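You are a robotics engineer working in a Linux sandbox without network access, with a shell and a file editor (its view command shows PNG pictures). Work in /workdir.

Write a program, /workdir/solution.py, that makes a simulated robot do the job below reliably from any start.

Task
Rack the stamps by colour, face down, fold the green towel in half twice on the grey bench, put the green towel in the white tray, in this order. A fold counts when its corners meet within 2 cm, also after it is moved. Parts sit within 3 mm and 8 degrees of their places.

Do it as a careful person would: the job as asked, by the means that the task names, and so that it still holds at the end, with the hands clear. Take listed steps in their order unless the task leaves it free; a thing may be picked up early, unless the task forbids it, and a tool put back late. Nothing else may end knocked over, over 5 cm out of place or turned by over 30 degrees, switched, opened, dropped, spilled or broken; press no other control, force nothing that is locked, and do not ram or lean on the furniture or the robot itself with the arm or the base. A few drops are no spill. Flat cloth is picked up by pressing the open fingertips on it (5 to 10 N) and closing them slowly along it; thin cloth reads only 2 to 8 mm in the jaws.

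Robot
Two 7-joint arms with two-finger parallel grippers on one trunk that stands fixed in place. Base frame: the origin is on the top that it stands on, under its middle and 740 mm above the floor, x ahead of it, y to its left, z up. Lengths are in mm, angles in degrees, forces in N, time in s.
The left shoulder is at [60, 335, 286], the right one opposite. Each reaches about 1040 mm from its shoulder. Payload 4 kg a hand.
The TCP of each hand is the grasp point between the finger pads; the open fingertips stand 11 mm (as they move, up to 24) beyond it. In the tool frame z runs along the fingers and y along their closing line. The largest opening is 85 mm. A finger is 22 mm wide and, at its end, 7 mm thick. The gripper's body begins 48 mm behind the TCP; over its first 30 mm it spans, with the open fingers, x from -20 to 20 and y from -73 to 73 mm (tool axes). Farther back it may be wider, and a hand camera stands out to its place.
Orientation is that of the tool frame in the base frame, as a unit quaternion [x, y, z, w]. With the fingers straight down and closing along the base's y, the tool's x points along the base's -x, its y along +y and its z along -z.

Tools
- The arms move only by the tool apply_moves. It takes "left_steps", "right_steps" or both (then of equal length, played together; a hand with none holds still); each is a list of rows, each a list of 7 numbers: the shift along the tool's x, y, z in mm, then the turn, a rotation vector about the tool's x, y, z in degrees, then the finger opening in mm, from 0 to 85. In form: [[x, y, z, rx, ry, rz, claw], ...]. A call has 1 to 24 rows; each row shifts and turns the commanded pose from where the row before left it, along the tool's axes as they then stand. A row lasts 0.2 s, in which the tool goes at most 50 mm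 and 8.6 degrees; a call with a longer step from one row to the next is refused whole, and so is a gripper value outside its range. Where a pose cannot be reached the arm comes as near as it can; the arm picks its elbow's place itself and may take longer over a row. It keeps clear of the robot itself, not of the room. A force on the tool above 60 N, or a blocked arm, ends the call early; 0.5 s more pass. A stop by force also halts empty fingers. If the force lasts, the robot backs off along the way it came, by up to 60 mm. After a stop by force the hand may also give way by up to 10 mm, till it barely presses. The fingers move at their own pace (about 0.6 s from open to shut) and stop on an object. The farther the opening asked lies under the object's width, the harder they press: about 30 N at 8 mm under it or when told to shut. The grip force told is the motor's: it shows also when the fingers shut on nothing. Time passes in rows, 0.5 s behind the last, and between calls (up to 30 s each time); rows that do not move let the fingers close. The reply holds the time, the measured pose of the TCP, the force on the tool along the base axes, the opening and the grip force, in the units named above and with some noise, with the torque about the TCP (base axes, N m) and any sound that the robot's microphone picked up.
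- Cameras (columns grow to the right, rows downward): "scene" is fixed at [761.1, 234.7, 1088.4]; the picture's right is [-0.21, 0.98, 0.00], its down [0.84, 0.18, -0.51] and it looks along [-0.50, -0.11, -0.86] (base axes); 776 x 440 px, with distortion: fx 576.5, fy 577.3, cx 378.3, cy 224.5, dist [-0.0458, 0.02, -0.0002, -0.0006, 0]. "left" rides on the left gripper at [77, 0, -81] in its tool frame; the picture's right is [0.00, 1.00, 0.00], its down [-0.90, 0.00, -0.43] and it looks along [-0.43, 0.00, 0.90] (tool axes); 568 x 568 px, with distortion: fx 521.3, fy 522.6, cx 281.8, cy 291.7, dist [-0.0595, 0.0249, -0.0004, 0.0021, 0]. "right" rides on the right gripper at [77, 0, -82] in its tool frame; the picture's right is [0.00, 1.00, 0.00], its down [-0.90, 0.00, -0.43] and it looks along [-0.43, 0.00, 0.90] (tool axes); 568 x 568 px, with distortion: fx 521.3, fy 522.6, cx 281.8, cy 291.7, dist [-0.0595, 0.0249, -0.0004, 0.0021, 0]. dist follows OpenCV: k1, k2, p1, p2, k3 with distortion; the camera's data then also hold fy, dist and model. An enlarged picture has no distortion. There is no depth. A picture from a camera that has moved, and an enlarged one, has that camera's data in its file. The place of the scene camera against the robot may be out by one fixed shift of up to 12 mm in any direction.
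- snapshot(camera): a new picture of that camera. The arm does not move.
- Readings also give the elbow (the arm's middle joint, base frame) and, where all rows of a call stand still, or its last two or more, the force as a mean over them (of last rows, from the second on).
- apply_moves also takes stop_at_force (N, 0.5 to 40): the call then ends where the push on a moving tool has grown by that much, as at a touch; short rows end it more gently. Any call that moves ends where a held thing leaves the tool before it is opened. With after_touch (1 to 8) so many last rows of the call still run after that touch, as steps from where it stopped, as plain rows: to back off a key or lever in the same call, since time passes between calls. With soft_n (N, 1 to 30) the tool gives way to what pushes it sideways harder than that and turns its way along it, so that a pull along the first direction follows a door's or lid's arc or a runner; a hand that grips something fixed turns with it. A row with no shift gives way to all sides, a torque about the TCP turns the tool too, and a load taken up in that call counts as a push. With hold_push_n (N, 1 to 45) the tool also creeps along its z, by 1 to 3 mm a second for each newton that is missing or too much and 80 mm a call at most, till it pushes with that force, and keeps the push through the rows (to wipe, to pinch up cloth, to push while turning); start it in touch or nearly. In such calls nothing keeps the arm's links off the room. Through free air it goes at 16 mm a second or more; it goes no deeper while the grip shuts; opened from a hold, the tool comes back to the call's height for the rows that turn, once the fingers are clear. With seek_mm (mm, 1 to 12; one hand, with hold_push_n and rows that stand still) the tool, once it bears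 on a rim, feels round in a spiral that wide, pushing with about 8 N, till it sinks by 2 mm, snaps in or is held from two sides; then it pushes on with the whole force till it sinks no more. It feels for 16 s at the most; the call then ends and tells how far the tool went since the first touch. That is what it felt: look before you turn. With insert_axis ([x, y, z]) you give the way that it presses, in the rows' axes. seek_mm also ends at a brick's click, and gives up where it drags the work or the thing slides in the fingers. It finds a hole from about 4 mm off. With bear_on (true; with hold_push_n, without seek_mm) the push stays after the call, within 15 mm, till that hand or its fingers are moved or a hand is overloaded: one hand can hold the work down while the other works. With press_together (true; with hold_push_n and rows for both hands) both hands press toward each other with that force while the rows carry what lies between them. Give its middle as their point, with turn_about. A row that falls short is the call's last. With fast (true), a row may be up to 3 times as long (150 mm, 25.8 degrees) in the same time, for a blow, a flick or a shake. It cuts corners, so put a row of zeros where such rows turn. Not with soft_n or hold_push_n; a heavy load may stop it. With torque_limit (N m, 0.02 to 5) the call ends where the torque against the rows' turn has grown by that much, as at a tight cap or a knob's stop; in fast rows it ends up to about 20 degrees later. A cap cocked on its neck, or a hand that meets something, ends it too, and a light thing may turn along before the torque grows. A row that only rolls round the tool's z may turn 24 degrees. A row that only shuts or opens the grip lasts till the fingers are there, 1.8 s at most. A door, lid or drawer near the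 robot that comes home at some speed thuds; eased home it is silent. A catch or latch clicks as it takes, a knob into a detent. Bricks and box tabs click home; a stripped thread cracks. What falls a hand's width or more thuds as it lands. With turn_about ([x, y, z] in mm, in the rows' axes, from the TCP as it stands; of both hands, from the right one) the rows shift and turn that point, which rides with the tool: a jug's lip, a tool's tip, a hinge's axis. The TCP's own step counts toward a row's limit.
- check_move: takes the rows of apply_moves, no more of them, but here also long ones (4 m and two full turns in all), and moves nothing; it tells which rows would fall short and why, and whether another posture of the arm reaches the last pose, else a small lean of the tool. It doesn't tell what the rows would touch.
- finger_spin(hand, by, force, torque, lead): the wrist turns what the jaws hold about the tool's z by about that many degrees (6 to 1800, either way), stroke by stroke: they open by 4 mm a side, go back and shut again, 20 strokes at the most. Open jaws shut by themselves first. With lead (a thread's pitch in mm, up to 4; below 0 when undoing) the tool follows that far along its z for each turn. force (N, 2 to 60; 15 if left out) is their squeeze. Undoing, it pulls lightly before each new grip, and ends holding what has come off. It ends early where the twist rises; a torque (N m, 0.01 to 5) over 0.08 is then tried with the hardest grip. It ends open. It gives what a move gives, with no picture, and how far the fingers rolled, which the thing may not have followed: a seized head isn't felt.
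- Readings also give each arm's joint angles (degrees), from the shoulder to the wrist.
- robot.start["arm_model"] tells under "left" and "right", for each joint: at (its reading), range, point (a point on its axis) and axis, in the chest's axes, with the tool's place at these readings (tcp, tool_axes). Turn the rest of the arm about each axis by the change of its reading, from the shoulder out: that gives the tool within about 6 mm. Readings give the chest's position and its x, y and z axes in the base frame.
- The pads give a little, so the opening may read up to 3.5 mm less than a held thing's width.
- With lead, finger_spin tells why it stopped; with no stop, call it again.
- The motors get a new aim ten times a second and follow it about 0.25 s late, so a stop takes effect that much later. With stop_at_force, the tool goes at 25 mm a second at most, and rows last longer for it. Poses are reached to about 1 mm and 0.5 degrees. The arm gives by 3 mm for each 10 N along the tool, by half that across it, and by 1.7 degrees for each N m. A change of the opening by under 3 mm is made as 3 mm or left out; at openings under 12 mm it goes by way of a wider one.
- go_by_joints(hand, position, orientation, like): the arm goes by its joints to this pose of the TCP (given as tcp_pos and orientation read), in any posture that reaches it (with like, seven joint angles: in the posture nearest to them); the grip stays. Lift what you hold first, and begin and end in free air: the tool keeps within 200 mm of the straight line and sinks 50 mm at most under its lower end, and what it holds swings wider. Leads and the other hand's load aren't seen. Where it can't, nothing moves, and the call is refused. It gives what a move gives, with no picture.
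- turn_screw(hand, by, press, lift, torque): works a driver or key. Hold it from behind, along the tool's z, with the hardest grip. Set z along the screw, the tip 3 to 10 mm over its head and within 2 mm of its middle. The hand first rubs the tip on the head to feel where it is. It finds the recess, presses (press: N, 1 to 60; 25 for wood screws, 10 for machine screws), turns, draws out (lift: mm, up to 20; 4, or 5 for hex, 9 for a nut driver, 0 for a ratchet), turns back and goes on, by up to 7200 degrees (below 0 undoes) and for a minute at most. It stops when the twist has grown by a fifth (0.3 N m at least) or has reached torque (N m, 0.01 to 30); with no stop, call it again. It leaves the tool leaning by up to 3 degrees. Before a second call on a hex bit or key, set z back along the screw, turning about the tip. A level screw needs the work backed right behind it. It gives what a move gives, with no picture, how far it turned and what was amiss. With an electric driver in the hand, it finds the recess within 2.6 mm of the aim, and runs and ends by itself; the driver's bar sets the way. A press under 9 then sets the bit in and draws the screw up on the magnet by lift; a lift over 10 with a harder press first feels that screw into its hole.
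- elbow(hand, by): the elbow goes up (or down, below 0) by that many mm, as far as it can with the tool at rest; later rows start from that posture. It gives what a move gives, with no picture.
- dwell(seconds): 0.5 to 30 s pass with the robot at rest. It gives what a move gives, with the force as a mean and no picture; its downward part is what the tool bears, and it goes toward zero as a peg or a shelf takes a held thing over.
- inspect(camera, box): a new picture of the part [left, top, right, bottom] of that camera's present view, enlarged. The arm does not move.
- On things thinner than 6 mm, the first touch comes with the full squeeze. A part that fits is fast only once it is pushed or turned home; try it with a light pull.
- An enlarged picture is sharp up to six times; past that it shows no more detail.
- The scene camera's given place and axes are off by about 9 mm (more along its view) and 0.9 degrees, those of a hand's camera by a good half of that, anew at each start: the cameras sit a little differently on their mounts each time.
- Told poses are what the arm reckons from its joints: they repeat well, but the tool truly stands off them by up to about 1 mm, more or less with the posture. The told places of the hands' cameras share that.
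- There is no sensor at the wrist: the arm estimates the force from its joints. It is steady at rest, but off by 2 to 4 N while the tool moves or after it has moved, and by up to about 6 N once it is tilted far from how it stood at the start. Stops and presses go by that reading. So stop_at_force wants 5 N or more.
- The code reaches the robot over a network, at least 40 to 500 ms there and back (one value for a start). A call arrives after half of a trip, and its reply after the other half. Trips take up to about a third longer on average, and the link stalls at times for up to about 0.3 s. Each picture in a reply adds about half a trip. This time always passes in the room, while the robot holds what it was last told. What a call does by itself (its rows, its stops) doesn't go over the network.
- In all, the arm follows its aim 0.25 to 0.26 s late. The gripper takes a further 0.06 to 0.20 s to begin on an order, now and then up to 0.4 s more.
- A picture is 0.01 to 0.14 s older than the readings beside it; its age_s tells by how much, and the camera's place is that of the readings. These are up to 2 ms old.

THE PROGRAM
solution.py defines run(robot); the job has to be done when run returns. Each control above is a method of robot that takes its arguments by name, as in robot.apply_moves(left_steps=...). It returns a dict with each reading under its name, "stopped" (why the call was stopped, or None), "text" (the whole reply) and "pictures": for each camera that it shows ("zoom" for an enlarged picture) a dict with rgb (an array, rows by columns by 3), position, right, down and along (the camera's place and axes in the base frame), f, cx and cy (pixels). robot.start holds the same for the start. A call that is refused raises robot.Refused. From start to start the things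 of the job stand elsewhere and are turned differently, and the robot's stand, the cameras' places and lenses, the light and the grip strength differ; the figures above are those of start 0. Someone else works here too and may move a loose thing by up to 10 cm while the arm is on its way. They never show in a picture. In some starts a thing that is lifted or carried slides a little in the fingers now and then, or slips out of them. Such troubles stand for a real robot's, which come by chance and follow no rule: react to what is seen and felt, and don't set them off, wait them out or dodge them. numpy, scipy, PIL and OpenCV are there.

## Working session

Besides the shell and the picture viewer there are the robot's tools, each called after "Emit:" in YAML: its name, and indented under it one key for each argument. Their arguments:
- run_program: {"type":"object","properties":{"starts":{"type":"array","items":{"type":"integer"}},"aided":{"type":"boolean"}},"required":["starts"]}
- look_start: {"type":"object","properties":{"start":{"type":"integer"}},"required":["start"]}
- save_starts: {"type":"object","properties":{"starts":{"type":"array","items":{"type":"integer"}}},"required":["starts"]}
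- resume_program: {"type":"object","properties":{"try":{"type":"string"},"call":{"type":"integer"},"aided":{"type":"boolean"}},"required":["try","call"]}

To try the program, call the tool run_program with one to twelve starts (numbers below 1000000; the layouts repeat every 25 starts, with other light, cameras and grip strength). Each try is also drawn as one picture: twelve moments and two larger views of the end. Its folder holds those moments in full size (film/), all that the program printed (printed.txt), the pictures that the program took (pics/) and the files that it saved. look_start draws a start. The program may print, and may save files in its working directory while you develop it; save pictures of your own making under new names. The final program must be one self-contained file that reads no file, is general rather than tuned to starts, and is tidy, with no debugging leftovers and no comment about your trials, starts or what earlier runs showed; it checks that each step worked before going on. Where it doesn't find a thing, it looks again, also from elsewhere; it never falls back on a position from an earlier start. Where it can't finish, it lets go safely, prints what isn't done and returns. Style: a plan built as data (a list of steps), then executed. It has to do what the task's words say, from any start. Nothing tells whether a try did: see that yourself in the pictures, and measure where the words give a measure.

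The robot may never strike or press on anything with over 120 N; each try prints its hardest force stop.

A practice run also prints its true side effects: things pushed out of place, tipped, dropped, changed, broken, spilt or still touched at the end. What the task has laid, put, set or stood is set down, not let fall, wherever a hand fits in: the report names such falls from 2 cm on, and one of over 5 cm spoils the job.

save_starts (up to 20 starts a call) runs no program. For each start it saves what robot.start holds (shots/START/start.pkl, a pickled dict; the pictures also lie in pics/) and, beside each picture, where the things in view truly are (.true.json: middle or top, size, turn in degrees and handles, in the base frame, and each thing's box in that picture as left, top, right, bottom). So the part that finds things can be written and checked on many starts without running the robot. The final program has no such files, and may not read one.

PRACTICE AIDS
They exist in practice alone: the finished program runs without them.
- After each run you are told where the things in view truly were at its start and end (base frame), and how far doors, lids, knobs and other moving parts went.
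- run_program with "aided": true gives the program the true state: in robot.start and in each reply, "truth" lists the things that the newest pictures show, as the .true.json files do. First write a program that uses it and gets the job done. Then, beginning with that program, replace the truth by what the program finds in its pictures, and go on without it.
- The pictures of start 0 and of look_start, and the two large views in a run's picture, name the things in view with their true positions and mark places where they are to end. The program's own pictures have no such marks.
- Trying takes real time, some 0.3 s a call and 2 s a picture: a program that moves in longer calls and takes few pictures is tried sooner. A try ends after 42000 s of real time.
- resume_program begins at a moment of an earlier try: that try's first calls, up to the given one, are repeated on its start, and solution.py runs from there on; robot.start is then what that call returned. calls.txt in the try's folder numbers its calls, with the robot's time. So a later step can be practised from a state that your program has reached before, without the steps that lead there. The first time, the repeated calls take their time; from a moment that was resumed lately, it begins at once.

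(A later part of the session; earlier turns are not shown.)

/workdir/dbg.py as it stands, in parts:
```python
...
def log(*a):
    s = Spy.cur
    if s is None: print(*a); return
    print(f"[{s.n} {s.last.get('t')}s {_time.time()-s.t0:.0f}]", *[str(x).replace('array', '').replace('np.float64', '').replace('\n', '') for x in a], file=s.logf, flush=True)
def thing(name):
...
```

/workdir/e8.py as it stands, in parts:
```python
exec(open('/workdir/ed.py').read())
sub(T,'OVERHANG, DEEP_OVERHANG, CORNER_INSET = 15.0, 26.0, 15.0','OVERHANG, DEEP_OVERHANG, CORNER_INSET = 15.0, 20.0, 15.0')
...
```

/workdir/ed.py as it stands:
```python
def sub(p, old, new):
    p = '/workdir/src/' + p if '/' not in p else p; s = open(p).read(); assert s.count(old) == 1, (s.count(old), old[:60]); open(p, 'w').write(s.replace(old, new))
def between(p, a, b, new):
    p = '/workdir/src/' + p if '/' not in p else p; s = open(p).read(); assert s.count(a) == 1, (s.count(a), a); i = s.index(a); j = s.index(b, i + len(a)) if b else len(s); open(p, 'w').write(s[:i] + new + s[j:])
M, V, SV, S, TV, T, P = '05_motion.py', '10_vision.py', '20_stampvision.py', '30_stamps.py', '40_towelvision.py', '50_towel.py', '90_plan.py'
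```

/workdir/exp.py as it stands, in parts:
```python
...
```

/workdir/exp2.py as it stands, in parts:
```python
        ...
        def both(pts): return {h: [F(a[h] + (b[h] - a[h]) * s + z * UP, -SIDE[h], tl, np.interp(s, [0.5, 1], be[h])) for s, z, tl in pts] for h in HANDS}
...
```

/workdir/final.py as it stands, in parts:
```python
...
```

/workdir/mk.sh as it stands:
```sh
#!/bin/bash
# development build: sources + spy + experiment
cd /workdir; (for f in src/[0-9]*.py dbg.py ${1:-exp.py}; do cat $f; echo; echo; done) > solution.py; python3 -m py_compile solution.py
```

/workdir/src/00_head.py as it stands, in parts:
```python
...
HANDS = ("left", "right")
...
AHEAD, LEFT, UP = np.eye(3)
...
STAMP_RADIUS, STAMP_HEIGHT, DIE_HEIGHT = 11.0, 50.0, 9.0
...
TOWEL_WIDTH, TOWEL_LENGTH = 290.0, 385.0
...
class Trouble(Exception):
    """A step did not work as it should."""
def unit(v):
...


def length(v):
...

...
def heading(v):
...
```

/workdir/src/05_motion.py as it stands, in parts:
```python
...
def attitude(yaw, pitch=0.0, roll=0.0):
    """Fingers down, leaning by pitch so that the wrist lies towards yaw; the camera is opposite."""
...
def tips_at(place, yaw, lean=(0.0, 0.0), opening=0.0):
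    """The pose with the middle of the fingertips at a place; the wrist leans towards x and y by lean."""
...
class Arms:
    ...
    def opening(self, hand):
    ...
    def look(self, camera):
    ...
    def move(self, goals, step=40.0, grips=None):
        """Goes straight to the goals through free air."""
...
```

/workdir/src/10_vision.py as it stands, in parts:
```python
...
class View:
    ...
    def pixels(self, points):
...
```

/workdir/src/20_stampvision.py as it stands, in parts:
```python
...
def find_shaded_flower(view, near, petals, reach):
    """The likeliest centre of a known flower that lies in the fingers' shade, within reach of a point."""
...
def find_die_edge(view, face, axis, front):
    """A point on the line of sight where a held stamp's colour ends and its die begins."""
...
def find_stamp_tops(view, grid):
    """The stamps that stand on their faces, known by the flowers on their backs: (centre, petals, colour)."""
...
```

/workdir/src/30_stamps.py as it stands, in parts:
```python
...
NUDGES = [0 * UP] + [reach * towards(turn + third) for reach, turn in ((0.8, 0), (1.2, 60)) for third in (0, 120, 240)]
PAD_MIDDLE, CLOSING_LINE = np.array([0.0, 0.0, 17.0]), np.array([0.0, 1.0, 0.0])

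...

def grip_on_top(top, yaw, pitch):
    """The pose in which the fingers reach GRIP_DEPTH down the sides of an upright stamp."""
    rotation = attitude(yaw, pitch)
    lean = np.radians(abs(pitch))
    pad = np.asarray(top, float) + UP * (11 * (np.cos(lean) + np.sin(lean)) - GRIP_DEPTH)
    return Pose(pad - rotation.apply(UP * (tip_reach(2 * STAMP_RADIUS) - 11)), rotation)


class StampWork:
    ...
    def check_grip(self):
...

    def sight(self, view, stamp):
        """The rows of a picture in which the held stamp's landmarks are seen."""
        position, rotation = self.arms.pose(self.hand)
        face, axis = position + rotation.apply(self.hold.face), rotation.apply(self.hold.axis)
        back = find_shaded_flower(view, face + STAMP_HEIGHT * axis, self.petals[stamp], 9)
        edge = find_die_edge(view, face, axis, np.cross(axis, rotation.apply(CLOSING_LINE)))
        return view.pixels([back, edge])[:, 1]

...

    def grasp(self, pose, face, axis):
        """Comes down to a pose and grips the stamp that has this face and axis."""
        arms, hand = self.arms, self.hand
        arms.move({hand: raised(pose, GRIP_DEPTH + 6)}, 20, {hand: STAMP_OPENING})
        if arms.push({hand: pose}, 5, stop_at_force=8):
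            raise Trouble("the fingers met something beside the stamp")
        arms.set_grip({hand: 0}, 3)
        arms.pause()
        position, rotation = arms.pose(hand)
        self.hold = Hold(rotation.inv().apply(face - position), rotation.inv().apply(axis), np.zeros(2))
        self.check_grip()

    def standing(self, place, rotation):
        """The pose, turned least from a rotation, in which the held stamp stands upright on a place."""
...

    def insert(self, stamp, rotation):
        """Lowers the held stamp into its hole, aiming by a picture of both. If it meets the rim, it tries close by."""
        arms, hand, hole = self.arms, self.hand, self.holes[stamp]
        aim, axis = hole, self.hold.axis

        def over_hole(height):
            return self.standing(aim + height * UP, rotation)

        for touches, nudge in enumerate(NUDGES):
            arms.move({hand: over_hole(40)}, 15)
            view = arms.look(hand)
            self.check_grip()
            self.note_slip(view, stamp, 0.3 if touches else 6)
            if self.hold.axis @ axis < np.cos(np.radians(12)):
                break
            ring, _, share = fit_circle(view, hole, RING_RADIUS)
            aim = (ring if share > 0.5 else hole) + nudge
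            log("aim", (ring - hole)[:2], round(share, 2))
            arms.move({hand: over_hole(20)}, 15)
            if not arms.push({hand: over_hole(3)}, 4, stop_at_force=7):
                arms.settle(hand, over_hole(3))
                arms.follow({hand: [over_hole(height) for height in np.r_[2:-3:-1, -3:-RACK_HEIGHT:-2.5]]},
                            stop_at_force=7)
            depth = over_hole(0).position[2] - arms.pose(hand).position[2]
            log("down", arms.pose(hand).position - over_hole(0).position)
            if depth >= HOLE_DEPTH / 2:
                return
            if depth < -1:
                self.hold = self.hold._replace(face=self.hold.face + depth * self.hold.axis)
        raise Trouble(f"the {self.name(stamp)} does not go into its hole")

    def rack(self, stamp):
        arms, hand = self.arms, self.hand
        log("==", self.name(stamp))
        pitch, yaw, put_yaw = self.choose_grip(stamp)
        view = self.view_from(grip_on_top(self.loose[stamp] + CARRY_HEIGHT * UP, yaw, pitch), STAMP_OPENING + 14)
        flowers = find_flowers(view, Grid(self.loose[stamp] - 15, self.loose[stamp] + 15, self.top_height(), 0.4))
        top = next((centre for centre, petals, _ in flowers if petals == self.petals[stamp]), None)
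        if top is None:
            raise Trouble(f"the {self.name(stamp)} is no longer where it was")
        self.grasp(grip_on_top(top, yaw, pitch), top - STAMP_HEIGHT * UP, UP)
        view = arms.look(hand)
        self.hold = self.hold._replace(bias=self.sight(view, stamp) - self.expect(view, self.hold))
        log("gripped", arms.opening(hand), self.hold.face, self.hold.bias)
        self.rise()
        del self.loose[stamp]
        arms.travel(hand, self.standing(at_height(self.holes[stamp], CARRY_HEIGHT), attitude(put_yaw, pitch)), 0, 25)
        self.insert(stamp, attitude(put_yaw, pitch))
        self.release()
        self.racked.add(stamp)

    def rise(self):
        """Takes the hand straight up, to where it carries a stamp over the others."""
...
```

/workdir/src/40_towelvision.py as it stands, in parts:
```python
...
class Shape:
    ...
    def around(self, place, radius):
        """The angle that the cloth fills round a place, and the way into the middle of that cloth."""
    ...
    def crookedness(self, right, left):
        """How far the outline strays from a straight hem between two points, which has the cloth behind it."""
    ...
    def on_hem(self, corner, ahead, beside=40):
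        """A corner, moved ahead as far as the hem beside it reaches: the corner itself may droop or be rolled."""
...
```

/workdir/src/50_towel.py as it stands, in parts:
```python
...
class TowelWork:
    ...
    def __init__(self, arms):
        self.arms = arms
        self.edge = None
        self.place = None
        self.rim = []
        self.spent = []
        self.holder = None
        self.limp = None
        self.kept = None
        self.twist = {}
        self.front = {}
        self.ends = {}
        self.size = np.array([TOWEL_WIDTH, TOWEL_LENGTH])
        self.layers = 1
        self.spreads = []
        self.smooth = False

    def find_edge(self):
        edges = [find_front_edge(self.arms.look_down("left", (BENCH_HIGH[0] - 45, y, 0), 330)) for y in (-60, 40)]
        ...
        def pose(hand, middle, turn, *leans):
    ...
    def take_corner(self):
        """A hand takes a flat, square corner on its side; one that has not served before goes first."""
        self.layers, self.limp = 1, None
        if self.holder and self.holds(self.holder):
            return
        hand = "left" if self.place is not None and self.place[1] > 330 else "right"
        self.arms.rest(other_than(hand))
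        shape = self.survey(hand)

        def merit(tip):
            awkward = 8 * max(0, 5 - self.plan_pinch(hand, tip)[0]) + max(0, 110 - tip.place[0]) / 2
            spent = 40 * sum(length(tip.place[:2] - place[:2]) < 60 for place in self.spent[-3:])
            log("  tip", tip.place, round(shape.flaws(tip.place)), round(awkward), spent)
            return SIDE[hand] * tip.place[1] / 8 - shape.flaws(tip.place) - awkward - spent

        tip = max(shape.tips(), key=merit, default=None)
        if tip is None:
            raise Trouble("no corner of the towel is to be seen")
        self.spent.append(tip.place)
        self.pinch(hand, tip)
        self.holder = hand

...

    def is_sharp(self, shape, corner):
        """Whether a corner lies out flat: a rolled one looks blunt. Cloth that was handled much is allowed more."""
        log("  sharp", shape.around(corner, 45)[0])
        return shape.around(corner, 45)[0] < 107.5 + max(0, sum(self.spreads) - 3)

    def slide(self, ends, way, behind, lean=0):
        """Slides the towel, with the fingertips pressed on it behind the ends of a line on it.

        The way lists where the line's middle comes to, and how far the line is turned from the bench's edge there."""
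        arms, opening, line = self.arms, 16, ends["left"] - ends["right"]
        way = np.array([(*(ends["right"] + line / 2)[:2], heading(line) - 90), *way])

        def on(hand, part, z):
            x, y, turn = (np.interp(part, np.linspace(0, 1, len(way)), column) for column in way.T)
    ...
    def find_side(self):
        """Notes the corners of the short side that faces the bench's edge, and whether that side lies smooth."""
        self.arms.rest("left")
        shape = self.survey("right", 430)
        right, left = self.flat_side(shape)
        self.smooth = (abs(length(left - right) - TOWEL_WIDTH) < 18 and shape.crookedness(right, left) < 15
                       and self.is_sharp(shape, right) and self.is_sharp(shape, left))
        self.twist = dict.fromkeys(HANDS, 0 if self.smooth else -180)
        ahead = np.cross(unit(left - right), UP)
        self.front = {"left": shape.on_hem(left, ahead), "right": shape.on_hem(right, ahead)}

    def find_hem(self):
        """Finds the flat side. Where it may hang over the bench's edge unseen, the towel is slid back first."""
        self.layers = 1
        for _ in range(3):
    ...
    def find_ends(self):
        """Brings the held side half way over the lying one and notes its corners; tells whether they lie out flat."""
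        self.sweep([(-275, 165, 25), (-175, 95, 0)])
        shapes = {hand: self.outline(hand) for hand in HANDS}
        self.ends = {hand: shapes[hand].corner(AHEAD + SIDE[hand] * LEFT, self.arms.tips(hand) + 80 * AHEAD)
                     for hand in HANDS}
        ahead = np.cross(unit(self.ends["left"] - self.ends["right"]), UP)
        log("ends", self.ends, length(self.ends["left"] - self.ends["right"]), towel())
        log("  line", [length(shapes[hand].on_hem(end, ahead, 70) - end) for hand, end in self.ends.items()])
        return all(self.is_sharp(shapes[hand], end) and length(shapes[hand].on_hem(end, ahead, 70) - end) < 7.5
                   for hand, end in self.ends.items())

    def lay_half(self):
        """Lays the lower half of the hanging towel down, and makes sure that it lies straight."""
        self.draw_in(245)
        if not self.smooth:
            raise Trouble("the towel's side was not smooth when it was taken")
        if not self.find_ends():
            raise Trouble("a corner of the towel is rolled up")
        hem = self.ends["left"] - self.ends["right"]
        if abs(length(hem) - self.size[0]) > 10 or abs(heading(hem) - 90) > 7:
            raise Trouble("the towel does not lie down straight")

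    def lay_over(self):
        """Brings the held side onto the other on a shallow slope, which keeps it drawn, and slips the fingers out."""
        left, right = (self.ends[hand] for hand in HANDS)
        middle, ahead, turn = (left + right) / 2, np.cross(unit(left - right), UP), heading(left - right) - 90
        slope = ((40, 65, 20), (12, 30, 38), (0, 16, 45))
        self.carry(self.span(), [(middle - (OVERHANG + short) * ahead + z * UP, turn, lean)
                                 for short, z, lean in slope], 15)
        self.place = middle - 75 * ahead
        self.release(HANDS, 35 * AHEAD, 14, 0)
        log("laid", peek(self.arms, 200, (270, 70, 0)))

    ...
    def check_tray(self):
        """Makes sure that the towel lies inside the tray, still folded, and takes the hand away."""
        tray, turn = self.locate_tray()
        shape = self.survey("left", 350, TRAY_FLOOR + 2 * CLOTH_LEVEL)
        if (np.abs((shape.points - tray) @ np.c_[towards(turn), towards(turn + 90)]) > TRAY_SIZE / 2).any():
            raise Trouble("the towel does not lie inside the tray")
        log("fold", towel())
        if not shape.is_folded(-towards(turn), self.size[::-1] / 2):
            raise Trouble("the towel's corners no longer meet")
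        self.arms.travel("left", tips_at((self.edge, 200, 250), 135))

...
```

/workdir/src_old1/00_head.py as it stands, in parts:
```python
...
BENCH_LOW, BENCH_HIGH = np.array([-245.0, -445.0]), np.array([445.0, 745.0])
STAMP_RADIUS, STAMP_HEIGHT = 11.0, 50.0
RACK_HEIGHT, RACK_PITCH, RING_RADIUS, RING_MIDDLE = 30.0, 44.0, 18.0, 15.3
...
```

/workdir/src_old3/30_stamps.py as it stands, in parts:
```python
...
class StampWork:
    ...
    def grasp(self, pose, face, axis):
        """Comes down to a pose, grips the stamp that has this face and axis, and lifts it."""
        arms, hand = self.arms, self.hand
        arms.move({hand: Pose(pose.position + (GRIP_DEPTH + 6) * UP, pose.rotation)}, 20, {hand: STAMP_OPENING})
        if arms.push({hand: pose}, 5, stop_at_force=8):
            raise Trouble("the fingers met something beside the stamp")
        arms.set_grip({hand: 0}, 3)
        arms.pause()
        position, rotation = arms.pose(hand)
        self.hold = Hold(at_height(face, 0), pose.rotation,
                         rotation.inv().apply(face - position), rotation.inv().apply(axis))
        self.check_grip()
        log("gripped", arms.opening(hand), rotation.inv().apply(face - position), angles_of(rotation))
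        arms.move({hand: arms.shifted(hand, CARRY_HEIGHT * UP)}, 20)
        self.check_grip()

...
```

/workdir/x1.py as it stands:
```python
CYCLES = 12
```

```bash
cd /workdir && sed -n 65,200p runs/069_start335/log.txt | grep -E "gripped|sight|slipped|down|TROUBLE|==" | cut -c1-100 | sed -E 's/^\[([0-9]+) [^]]*\]/\1/' | tr '\n' ';' | sed 's/;\([0-9]* gripped\)/\n\1/g'; echo; echo; grep -h -A12 "== pink" runs/067_start315/log.txt | grep -E "gripped|sight|slipped|down" | cut -c1-100 | head -12; grep -n "def find_die_edge" -A22 src/20_stampvision.py; python3 - <<'EOF'
import glob,re,collections,numpy as np
B=collections.defaultdict(list)
for f in sorted(glob.glob('/workdir/runs/06[479]*/log.txt')+glob.glob('/workdir/runs/05[26]*/log.txt')):
    name=None
    for l in open(f):
        m=re.search(r'== (\w+) stamp',l)
        if m: name=m.group(1); cur=[f[14:26],None,None,0]; B[name].append(cur)
        if name and ' gripped ' in l and cur[1] is None and 'False' not in l: cur[1]=[float(x) for x in re.findall(r'-?[\d.]+',l.split('] [')[-1])]
        if name and ' sight ' in l and cur[2] is None: cur[2]=[float(x) for x in re.findall(r'-?[\d.]+',l.split('sight')[1].split(']')[0])]
        if name and '] down ' in l: cur[3]+=1
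for n,L in B.items():
    b=np.array([c[1] for c in L if c[1] and len(c[1])==2]); print(n,len(L),'bias med',np.median(b,0),'multi',[(c[0][-3:],c[1],c[2],c[3]) for c in L if c[3]>1])
EOF
```

```text
249 == pink stamp
258 gripped 22.0 [ 7.46 -0.02 55.14] [-0.08 -8.58];263 sight [ 0.43 10.32] 1;263 slipped [-0.06 -1.2  -6.26];269 down [-0.32  0.41  0.06];272 sight [0.87 1.05] 6;278 down [-0.24  0.01  0.06];281 sight [-0.14 -0.09] 6;285 down [ 0.29 -0.16 -0.04];288 sight [-0.66 -0.48] 6;292 down [ 0.42 -0.39  0.26];295 sight [-2.1  -1.27] 6;295 slipped [ 0.46  0.04 -0.32];306 down [-0.57 -1.41  0.02];309 sight [1.73 0.97] 6;320 down [ 0.29 -0.71  0.02];323 sight [3.53 2.9 ] 7;323 slipped [-0.86 -0.07  0.13];327 down [-0.52 -0.03  0.19];327 TROUBLE rack the stamps by colour, face down the pink stamp does not go into its ho;331 put down [ 1.13 -0.85  2.41] [135.13   2.43   2.5 ];333 STEP 1 rack the stamps by colour, face down;352 == pink stamp
361 gripped 21.5 [ 7.41 -0.23 54.54] [ 0.14 -5.89];366 sight [2.43 9.54] 1;366 slipped [-0.07 -1.53 -5.18];377 down [-0.1   0.67  0.02];380 sight [-0.86 -0.2 ] 5;391 down [0.53 0.41 0.82];394 sight [-1.66 -1.01] 5;400 down [-0.09 -0.15  0.12];403 sight [-0.29 -0.6 ] 5;409 down [0.81 0.17 0.42];412 sight [-2.62 -2.2 ] 5;412 slipped [ 0.65  0.05 -0.1 ];418 down [-0.42 -0.61  0.16];421 sight [2.08 2.15] 5;421 slipped [-0.56 -0.05 -0.13];427 down [-0.56  1.21 -1.59];430 sight [ 0.19 -0.27] 5;436 down [-0.51 -0.06  0.41];436 TROUBLE rack the stamps by colour, face down the pink stamp does not go into its ho;440 put down [ 0.05 -0.27  2.42] [135.27   3.15   3.24];442 STEP 1 rack the stamps by colour, face down;461 == pink stamp
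470 gripped 21.5 [ 7.21  0.35 55.09] [ 1.04 -4.55];475 sight [0.22 7.31] 0;475 slipped [-0.04 -0.8  -4.55];479 down [-0.42  0.45 -0.3 ];482 sight [1.15 1.52] 5;488 down [-0.32 -0.59 -0.2 ];491 sight [1.06 1.51] 5;502 down [-0.32 -0.54 -0.5 ];505 sight [1.09 0.71] 5;516 down [ 0.16 -0.09 -0.5 ];519 sight [1.77 1.91] 5;523 down [0.07 0.4  0.3 ];526 sight [-1.23 -0.52] 5;530 down [-0.41 -0.15 -0.7 ];533 sight [-0.52 -0.13] 5;539 down [ 0.11 -0.31 -0.1 ];539 TROUBLE rack the stamps by colour, face down the pink stamp does not go into its ho;543 put down [ 0.98 -0.2   1.71] [135.15   3.91   3.76];545 STEP 1 rack the stamps by colour, face down;564 == pink stamp
574 gripped 22.0 [ 8.82 -0.25 54.81] [1.56 3.71];579 sight [3.99 3.62] 0;579 slipped [-0.03 -1.11 -0.86];589 down [  0.62  -1.05 -21.15];

[235 367.7s 455] gripped 21.6 [ 6.97 -0.11 54.57] [-3.17 -8.15]
[240 375.7s 464] sight [0.21 7.91] 0
[240 375.7s 464] slipped [-0.05 -1.   -5.13]
[251 389.7s 478] down [-0.08  0.1  -0.02]
[254 392.3s 482] sight [-0.03  0.4 ] 5
[260 401.4s 492] down [-0.03 -0.51  0.18]
[263 404.0s 496] sight [0.23 0.03] 5
[341 526.9s 637] gripped 21.6 [ 7.12 -0.24 54.95] [-1.07 -5.7 ]
[346 533.3s 645] sight [-0.83  7.58] 0
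[346 533.3s 645] slipped [-0.04 -0.7  -5.27]
[354 544.2s 656] down [ 0.24  0.23 -0.12]
[357 546.7s 660] sight [2.39 1.27] 5
93:def find_die_edge(view, face, axis, front):
94-    """A point on the line of sight where a held stamp's colour ends and its die begins."""
95-    angles = np.radians(np.linspace(-25, 25, 21))[:, None]
96-    arc = STAMP_RADIUS * (np.cos(angles) * front + np.sin(angles) * np.cross(axis, front))
97-    centres = np.linspace(face + 32 * axis, face - 5 * axis + 6 * front, 240)
98-    colours = np.log(np.median(view.sample(centres[:, None] + arc), 1) + 25)
99-    steps = length(ndimage.gaussian_filter1d(colours, 6, axis=0, order=1))
100-    return centres[min(peaks(steps, min(0.011, steps.max() / 2), 25))] + STAMP_RADIUS * front
101-
102-
103-def find_stamp_tops(view, grid):
104-    """The stamps that stand on their faces, known by the flowers on their backs: (centre, petals, colour)."""
105-    for centre, petals, depth in find_flowers(view, grid):
106-        outline = circle_points(centre, [8.8, 12.5])
107-        rim, outside = view.sample(outline).transpose(1, 0, 2)
108-        colour = np.median(rim, 0)
109-        uneven = np.percentile(length(rim - colour), 75)
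110-        if (uneven < 25 + depth and view.shows(outline).all()
111-                and np.percentile(length(outside - rim), 70) > max(15, 1.5 * uneven)):
112-            yield centre, petals, colour
113-
114-
115-def find_lying_stamp(view, grid, shade, holes):
white 60 bias med [-0.42  1.42] multi [('177', [-3.52, 0.02], [0.41, 1.21], 2), ('302', [1.27, 0.32], [-0.75, 0.05], 2), ('330', [-4.48, -0.41], [-0.78, -0.19], 2), ('331', [4.76, 4.01], [0.84, 1.23], 3)]
orange 61 bias med [-0.52  2.21] multi [('310', [-5.05, 1.53], [0.19, 0.0], 2), ('313', [2.16, 12.88], [1.2, -7.29], 7)]
purple 60 bias med [-0.44  2.17] multi [('187', [-2.08, 1.94], [0.28, -0.05], 2), ('317', [-3.66, 2.19], [-0.79, -0.64], 2)]
green 60 bias med [-0.63   2.195] multi [('177', [-1.56, 2.63], [3.75, 4.04], 2), ('304', [1.56, 3.22], [3.04, 2.99], 2)]
blue 60 bias med [-0.875  2.01 ] multi [('189', [-0.83, 1.3], [0.23, 0.02], 2), ('194', [-1.37, 1.75], [-0.28, -0.34], 4)]
black 60 bias med [-0.07   2.225] multi [('319', [-0.67, 2.01], [-1.75, 17.66], 2)]
pink 67 bias med [-0.54  0.98] multi [('183', [-0.83, -2.38], [0.49, 4.65], 3), ('185', [0.34, 2.75], [-1.1, -0.84], 4), ('186', [1.43, -3.97], [-0.89, 5.63], 7), ('306', [-0.01, -3.92], [1.08, -12.3], 3), ('314', [-0.87, -3.57], [-0.05, 4.16], 3), ('315', [-3.17, -8.15], [0.21, 7.91], 7), ('315', [-1.07, -5.7], [-0.83, 7.58], 7), ('315', [-0.75, -6.18], [0.24, 7.93], 7), ('335', [-0.08, -8.58], [0.43, 10.32], 7), ('335', [0.14, -5.89], [2.43, 9.54], 7), ('335', [1.04, -4.55], [0.22, 7.31], 7)]
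red 61 bias med [-0.425  1.62 ] multi [('198', [-1.61, 0.11], [-0.12, -0.05], 2), ('311', [1.23, 4.24], [-0.29, 0.5], 2), ('328', [0.65, 1.61], [-0.52, -0.4], 2), ('331', [2.56, 4.12], [0.63, 1.07], 2)]
yellow 60 bias med [-0.55   2.005] multi [('323', [3.05, 3.03], [-1.37, -0.26], 2)]
```

```bash
cd /workdir && python3 - <<'EOF'
import glob,re,collections,numpy as np
R=[]
for f in sorted(glob.glob('/workdir/runs/06[479]*/log.txt')+glob.glob('/workdir/runs/05[26]*/log.txt')+glob.glob('/workdir/runs/04[05]*/log.txt')):
    name=None
    for l in open(f):
        m=re.search(r'== (\w+) stamp',l)
        if m: name=m.group(1); cur=dict(r=f[14:26],name=name,b=None,s=[],d=[]); R.append(cur)
        if 'STEP 2' in l: name=None
        if not name: continue
        if ' gripped ' in l: cur['b']=[float(x) for x in re.findall(r'-?[\d.]+',l.split('] [')[-1])]
        if ' sight ' in l:
            t=l.split()[-1]; cur['s'].append([float(x) for x in re.findall(r'-?[\d.]+',l.split('sight')[1].split(']')[0])]+[float(t) if t!='None' else -1])
        if '] down ' in l: cur['d'].append(float(re.findall(r'-?[\d.]+',l)[-1]))
R=[c for c in R if c['b'] and c['s']]
print(len(R),'first tilt',collections.Counter(c['s'][0][2] for c in R))
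for c in R:
    if c['s'][0][2]>2: print(c['r'],c['name'],c['b'],c['s'][0],len(c['d']))
b=np.array([c['b'] for c in R]); s=np.array([c['s'][0] for c in R]); ok=(np.abs(s[:,:2]).max(1)<2)
p=np.polyfit(b[ok,0],b[ok,1],1); res=b[:,1]-np.polyval(p,b[:,0]); print('fit',p,np.percentile(res[ok],[1,5,25,50,75,95,99]))
print('edge-flower change', np.percentile(s[:,1]-0.65*s[:,0],[0.5,2,5,50,95,98,99.5]))
for c,x in zip(R,res):
    if abs(c['s'][0][1]-0.65*c['s'][0][0])>3: print(c['r'][-3:],c['name'],c['b'],round(x,1),c['s'][0],len(c['d']))
print('big flower change',[(c['s'][0],len(c['d'])) for c in R if abs(c['s'][0][0])>9])
print('later tilts',[(c['r'][-3:],[x[2] for x in c['s']]) for c in R if len(c['s'])>1 and abs(c['s'][0][1]-0.65*c['s'][0][0])<3])
EOF
```

```text
759 first tilt Counter({0.0: 679, 1.0: 80})
fit [0.30156424 2.15247338] [-2.46985761 -1.49002232 -0.47456137  0.02690819  0.52082606  1.30576837
  1.87211331]
edge-flower change [-9.10572  -1.13492  -0.69595   0.0615    1.6016    3.24408   7.813165]
134 pink [-0.54, -1.56] -3.5 [0.05, 3.45, 0.0] 3
138 orange [-0.34, 67.54] 65.5 [-1.6, -65.81, 0.0] 0
147 pink [-0.6, -1.37] -3.3 [0.28, 3.46, 0.0] 1
150 pink [7.05, 2.5] -1.8 [0.21, 3.64, 0.0] 1
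159 pink [-2.85, -3.48] -4.8 [1.42, 5.79, 0.0] 6
163 orange [1.27, 69.89] 67.4 [2.54, -62.23, 1.0] 4
163 pink [1.3, -2.26] -4.8 [0.1, 4.14, 0.0] 1
183 pink [-0.83, -2.38] -4.3 [0.49, 4.65, 0.0] 3
186 pink [1.43, -3.97] -6.6 [-0.89, 5.63, 0.0] 7
188 orange [-3.8, 65.59] 64.6 [0.9, -61.63, 0.0] 1
190 red [-1.11, 1.27] -0.5 [0.43, -5.42, 0.0] 1
194 pink [-0.48, 0.32] -1.7 [-0.24, 2.91, 1.0] 1
301 pink [-0.33, -1.12] -3.2 [-0.14, 3.55, 0.0] 1
306 pink [-0.01, -3.92] -6.1 [1.08, -12.3, 1.0] 3
313 orange [2.16, 12.88] 10.1 [1.2, -7.29, 0.0] 7
314 pink [-0.87, -3.57] -5.5 [-0.05, 4.16, 0.0] 3
315 pink [-3.17, -8.15] -9.3 [0.21, 7.91, 0.0] 7
315 pink [-1.07, -5.7] -7.5 [-0.83, 7.58, 0.0] 7
315 pink [-0.75, -6.18] -8.1 [0.24, 7.93, 0.0] 7
319 black [-0.67, 2.01] 0.1 [-1.75, 17.66, 0.0] 2
335 pink [-0.08, -8.58] -10.7 [0.43, 10.32, 1.0] 7
335 pink [0.14, -5.89] -8.1 [2.43, 9.54, 1.0] 7
335 pink [1.04, -4.55] -7.0 [0.22, 7.31, 0.0] 7
big flower change [([-15.01, -7.05, 0.0], 2), ([-11.38, -6.28, 0.0], 1), ([-13.8, -8.14, 1.0], 1), ([-9.18, -4.83, 0.0], 1), ([-9.85, -5.2, 0.0], 1), ([-9.82, -5.49, 0.0], 1), ([-9.13, -4.92, 0.0], 1)]
later tilts [('129', [1.0, 1.0]), ('138', [0.0, 1.0]), ('140', [0.0, 0.0, 0.0]), ('147', [0.0, 0.0]), ('150', [0.0, 1.0]), ('150', [0.0, 1.0]), ('157', [0.0, 0.0, 0.0]), ('167', [0.0, 0.0]), ('177', [0.0, 1.0]), ('177', [0.0, 0.0]), ('185', [0.0, 0.0, 0.0, 0.0]), ('187', [0.0, 0.0]), ('189', [0.0, 0.0]), ('194', [0.0, 1.0, 1.0, 1.0]), ('198', [0.0, 0.0]), ('302', [0.0, 0.0]), ('304', [0.0, 2.0]), ('310', [1.0, 0.0]), ('311', [0.0, 1.0]), ('317', [0.0, 0.0]), ('323', [0.0, 0.0]), ('328', [0.0, 0.0]), ('330', [0.0, 0.0]), ('331', [0.0, 0.0, 0.0]), ('331', [0.0, 0.0])]
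```

```bash
cd /workdir && cat > e9.py <<'EOF'
exec(open('/workdir/ed.py').read())
between(S,'PAD_MIDDLE, CLOSING_LINE =','def grip_on_top(','''
# A stamp in the hand: its face's centre and its axis in the tool frame.
Hold = namedtuple("Hold", "face axis")


''')
between(S,'    def sight(self, view, stamp):','    def grasp(self','''    def sag(self, view, stamp):
        """By how much a picture shows the held stamp's flower lower than it is taken to be."""
        position, rotation = self.arms.pose(self.hand)
        axis = rotation.apply(self.hold.axis)
        back = position + rotation.apply(self.hold.face) + STAMP_HEIGHT * axis
        flower = find_shaded_flower(view, back, self.petals[stamp], 9)
        seen, due, lower = view.pixels([flower, back, back - axis])[:, 1]
        return (seen - due) / (lower - due)

    def note_slide(self, slide):
        """Notes that the stamp has slid down between the pads."""
        self.hold = self.hold._replace(face=self.hold.face - slide * self.hold.axis)

''')
sub(S,', rotation.inv().apply(axis), np.zeros(2))',', rotation.inv().apply(axis))')
between(S,'    def insert(self, stamp, rotation):','            ring, _, share =','''    def insert(self, stamp, rotation, first_sag):
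        """Lowers the held stamp into its hole, aiming by a picture of both. If it meets the rim, it tries close by."""
        arms, hand, hole = self.arms, self.hand, self.holes[stamp]
        aim = hole

        def over_hole(height):
            return self.standing(aim + height * UP, rotation)

        for nudge in NUDGES:
            arms.move({hand: over_hole(40)}, 15)
            view = arms.look(hand)
            self.check_grip()
            slide = self.sag(view, stamp) - first_sag
            log("sight", first_sag, slide, (thing(self.name(stamp)[:-6] + " clay") or {}).get("tilt"))
            if abs(first_sag) < 4 and 0.6 < abs(slide) < 12:
                self.note_slide(slide)
''')
sub(S,'''                self.hold = self.hold._replace(face=self.hold.face + depth * self.hold.axis)
''','''                self.note_slide(-depth)
''')
between(S,'''        view = arms.look(hand)
        self.hold = self.hold._replace(bias''','        self.rise()\n        del','''        first_sag = self.sag(arms.look(hand), stamp)
        log("gripped", arms.opening(hand), self.hold.face)
''')
sub(S,'self.insert(stamp, attitude(put_yaw, pitch))','self.insert(stamp, attitude(put_yaw, pitch), first_sag)')
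between(SV,'def find_die_edge(','def find_stamp_tops(','')

between(T,'    def is_sharp(self, shape, corner):','    def slide(self','''    def lies_out(self, shape, corner, ahead):
        """Whether a corner lies out flat: a rolled one looks blunt, or stays behind the hem beside it.

        Cloth that was handled much is allowed more."""
        slack = max(0, sum(self.spreads) - 4)
        log("  sharp", shape.around(corner, 45)[0], length(shape.on_hem(corner, ahead, 70) - corner))
        return (shape.around(corner, 45)[0] < 107.5 + slack
                and length(shape.on_hem(corner, ahead, 70) - corner) < 7.5 + slack / 2)

''')
between(T,'        self.smooth = (abs(length(left - right)','        self.front = {"left": shape.on_hem','''        ahead = np.cross(unit(left - right), UP)
        self.smooth = (not self.rolled and abs(length(left - right) - TOWEL_WIDTH) < 18
                       and shape.crookedness(right, left) < 17
                       and self.lies_out(shape, right, ahead) and self.lies_out(shape, left, ahead))
        self.twist = dict.fromkeys(HANDS, 0 if self.smooth else -180)
''')
between(T,'        log("  line", [length','    def lay_half(self):','''        return all(self.lies_out(shapes[hand], end, ahead) for hand, end in self.ends.items())

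    def check_ends(self, width, spare):
        hem = self.ends["left"] - self.ends["right"]
        if abs(length(hem) - width) > spare or abs(heading(hem) - 90) > spare * 0.7:
            raise Trouble("the towel does not lie down straight")

''')
between(T,'''        if not self.smooth:
            raise Trouble("the towel's side was not smooth''','    def lay_over(self):','''        self.rolled = self.smooth and not self.find_ends()
        if self.rolled or not self.smooth:
            raise Trouble("a corner of the towel is rolled up")
        self.check_ends(self.size[0], 10)

''')
sub(T,'''        self.find_ends()
        self.lay_over()
''','''        self.find_ends()
        self.check_ends(self.size[1] / 2 - 1, 14)
        self.lay_over()
''')
sub(T,'        self.smooth = False\n','        self.smooth = False\n        self.rolled = False\n')
sub(T,'self.layers, self.limp = 1, None','self.layers, self.limp, self.rolled = 1, None, False')
sub(T,'tips_at((self.edge, 200, 250), 135)','tips_at((self.edge, 270, 250), 135)')
EOF
python3 e9.py && grep -n "DIE_HEIGHT\|optimize\.\|peaks(" src/*.py | cut -c1-150; grep -n "def find_shaded_flower" -A16 src/20_stampvision.py; python3 - <<'EOF'
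import glob,re,pickle,numpy as np
for f in sorted(glob.glob('/workdir/runs/069*')):
    d=pickle.load(open(f+'/marks.pkl','rb')); m=[x for x in d['marks'] if x[1]==16][-1]; st=pickle.loads(m[2])['TowelWork']; h=st['ends']['left']-st['ends']['right']
    print(f[-3:], st['size'].round(), round(np.linalg.norm(h)-st['size'][1]/2,1), round(np.degrees(np.arctan2(h[1],h[0]))-90,1))
EOF
```

```text
src/00_head.py:25:STAMP_RADIUS, STAMP_HEIGHT, DIE_HEIGHT = 11.0, 50.0, 9.0
src/10_vision.py:86:        fit = optimize.least_squares(lambda c: np.linalg.norm(edge - c[:2], axis=1) - c[2],
src/10_vision.py:93:def peaks(score, floor, spacing):
src/20_stampvision.py:42:    fits = [fit_circle(view, grid.points[at], RING_RADIUS) for at in peaks(roundness, 0.5, 25)[:16]]
src/20_stampvision.py:66:    fit = optimize.minimize(lambda shift: -rosette(view, start + at_height(shift, 0), petals)[0], (0, 0),
src/20_stampvision.py:75:    for at in peaks(shares.max(0), 0.25, 10 / grid.cell)[:40]:
src/20_stampvision.py:88:    centres = [fit_flower(view, grid.points[at], petals) for at in peaks(shares, 0, 10)[:5]]
src/20_stampvision.py:148:    fit = optimize.least_squares(misfit, np.r_[np.zeros(6), points.ravel() if free else []], loss="soft_l1")
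src/30_stamps.py:99:        self.petals = {stamp: flowers[flower] for flower, stamp in zip(*optimize.linear_sum_assignment(unlike ** 2))}
src/40_towelvision.py:49:        places = [at_height(self.grid.points[at], 0) for at in peaks(free, 0.6, size * 0.7)]
83:def find_shaded_flower(view, near, petals, reach):
84-    """The likeliest centre of a known flower that lies in the fingers' shade, within reach of a point."""
85-    grid, view = Grid(near - reach - 10, near + reach + 10, near[2], 0.3), copy.copy(view)
86-    view.rgb = 150 * tint(view.rgb, 128).astype(np.float32)
87-    shares = petal_shares(view, grid, [petals])[0] * (length(grid.points - near) < reach)
88-    centres = [fit_flower(view, grid.points[at], petals) for at in peaks(shares, 0, 10)[:5]]
89-    return max(centres, default=near,
90-               key=lambda centre: np.prod(rosette(view, centre, petals)) * (1.5 * reach - length(centre - near)))
91-
92-
93-def find_stamp_tops(view, grid):
94-    """The stamps that stand on their faces, known by the flowers on their backs: (centre, petals, colour)."""
95-    for centre, petals, depth in find_flowers(view, grid):
96-        outline = circle_points(centre, [8.8, 12.5])
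97-        rim, outside = view.sample(outline).transpose(1, 0, 2)
98-        colour = np.median(rim, 0)
99-        uneven = np.percentile(length(rim - colour), 75)
324 [292. 387.] -3.4 3.2
325 [295. 392.] 1.8 4.8
326 [294. 390.] -7.8 1.5
327 [293. 389.] -1.2 3.4
328 [296. 393.] -1.8 4.9
329 [295. 392.] -7.5 2.9
330 [294. 390.] -7.4 5.1
331 [294. 390.] -16.2 1.2
332 [290. 385.] 2.2 5.3
333 [291. 386.] -2.2 -1.1
334 [296. 393.] -5.7 1.9
335 [294. 390.] -2.1 4.0
```

```bash
cd /workdir && cat > e10.py <<'EOF'
exec(open('/workdir/ed.py').read())
sub('00_head.py','STAMP_RADIUS, STAMP_HEIGHT, DIE_HEIGHT = 11.0, 50.0, 9.0','STAMP_RADIUS, STAMP_HEIGHT = 11.0, 50.0')
sub(T,'''    def check_ends(self, width, spare):
''','''    def check_ends(self, width, skew):
''')
sub(T,'> spare or abs(heading(hem) - 90) > spare * 0.7:','> 11 or abs(heading(hem) - 90) > skew:')
sub(T,'self.check_ends(self.size[0], 10)','self.check_ends(self.size[0], 7)')
sub(T,'self.check_ends(self.size[1] / 2 - 1, 14)','self.check_ends(self.size[1] / 2 - 3, 12)')
EOF
python3 e10.py && python3 final.py && wc solution.py && ./mk.sh "x1.py exp.py"
```

```text
1715 lines
undefined {'trouble', 'further'}
unused []
 1714 10524 88492 solution.py
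```

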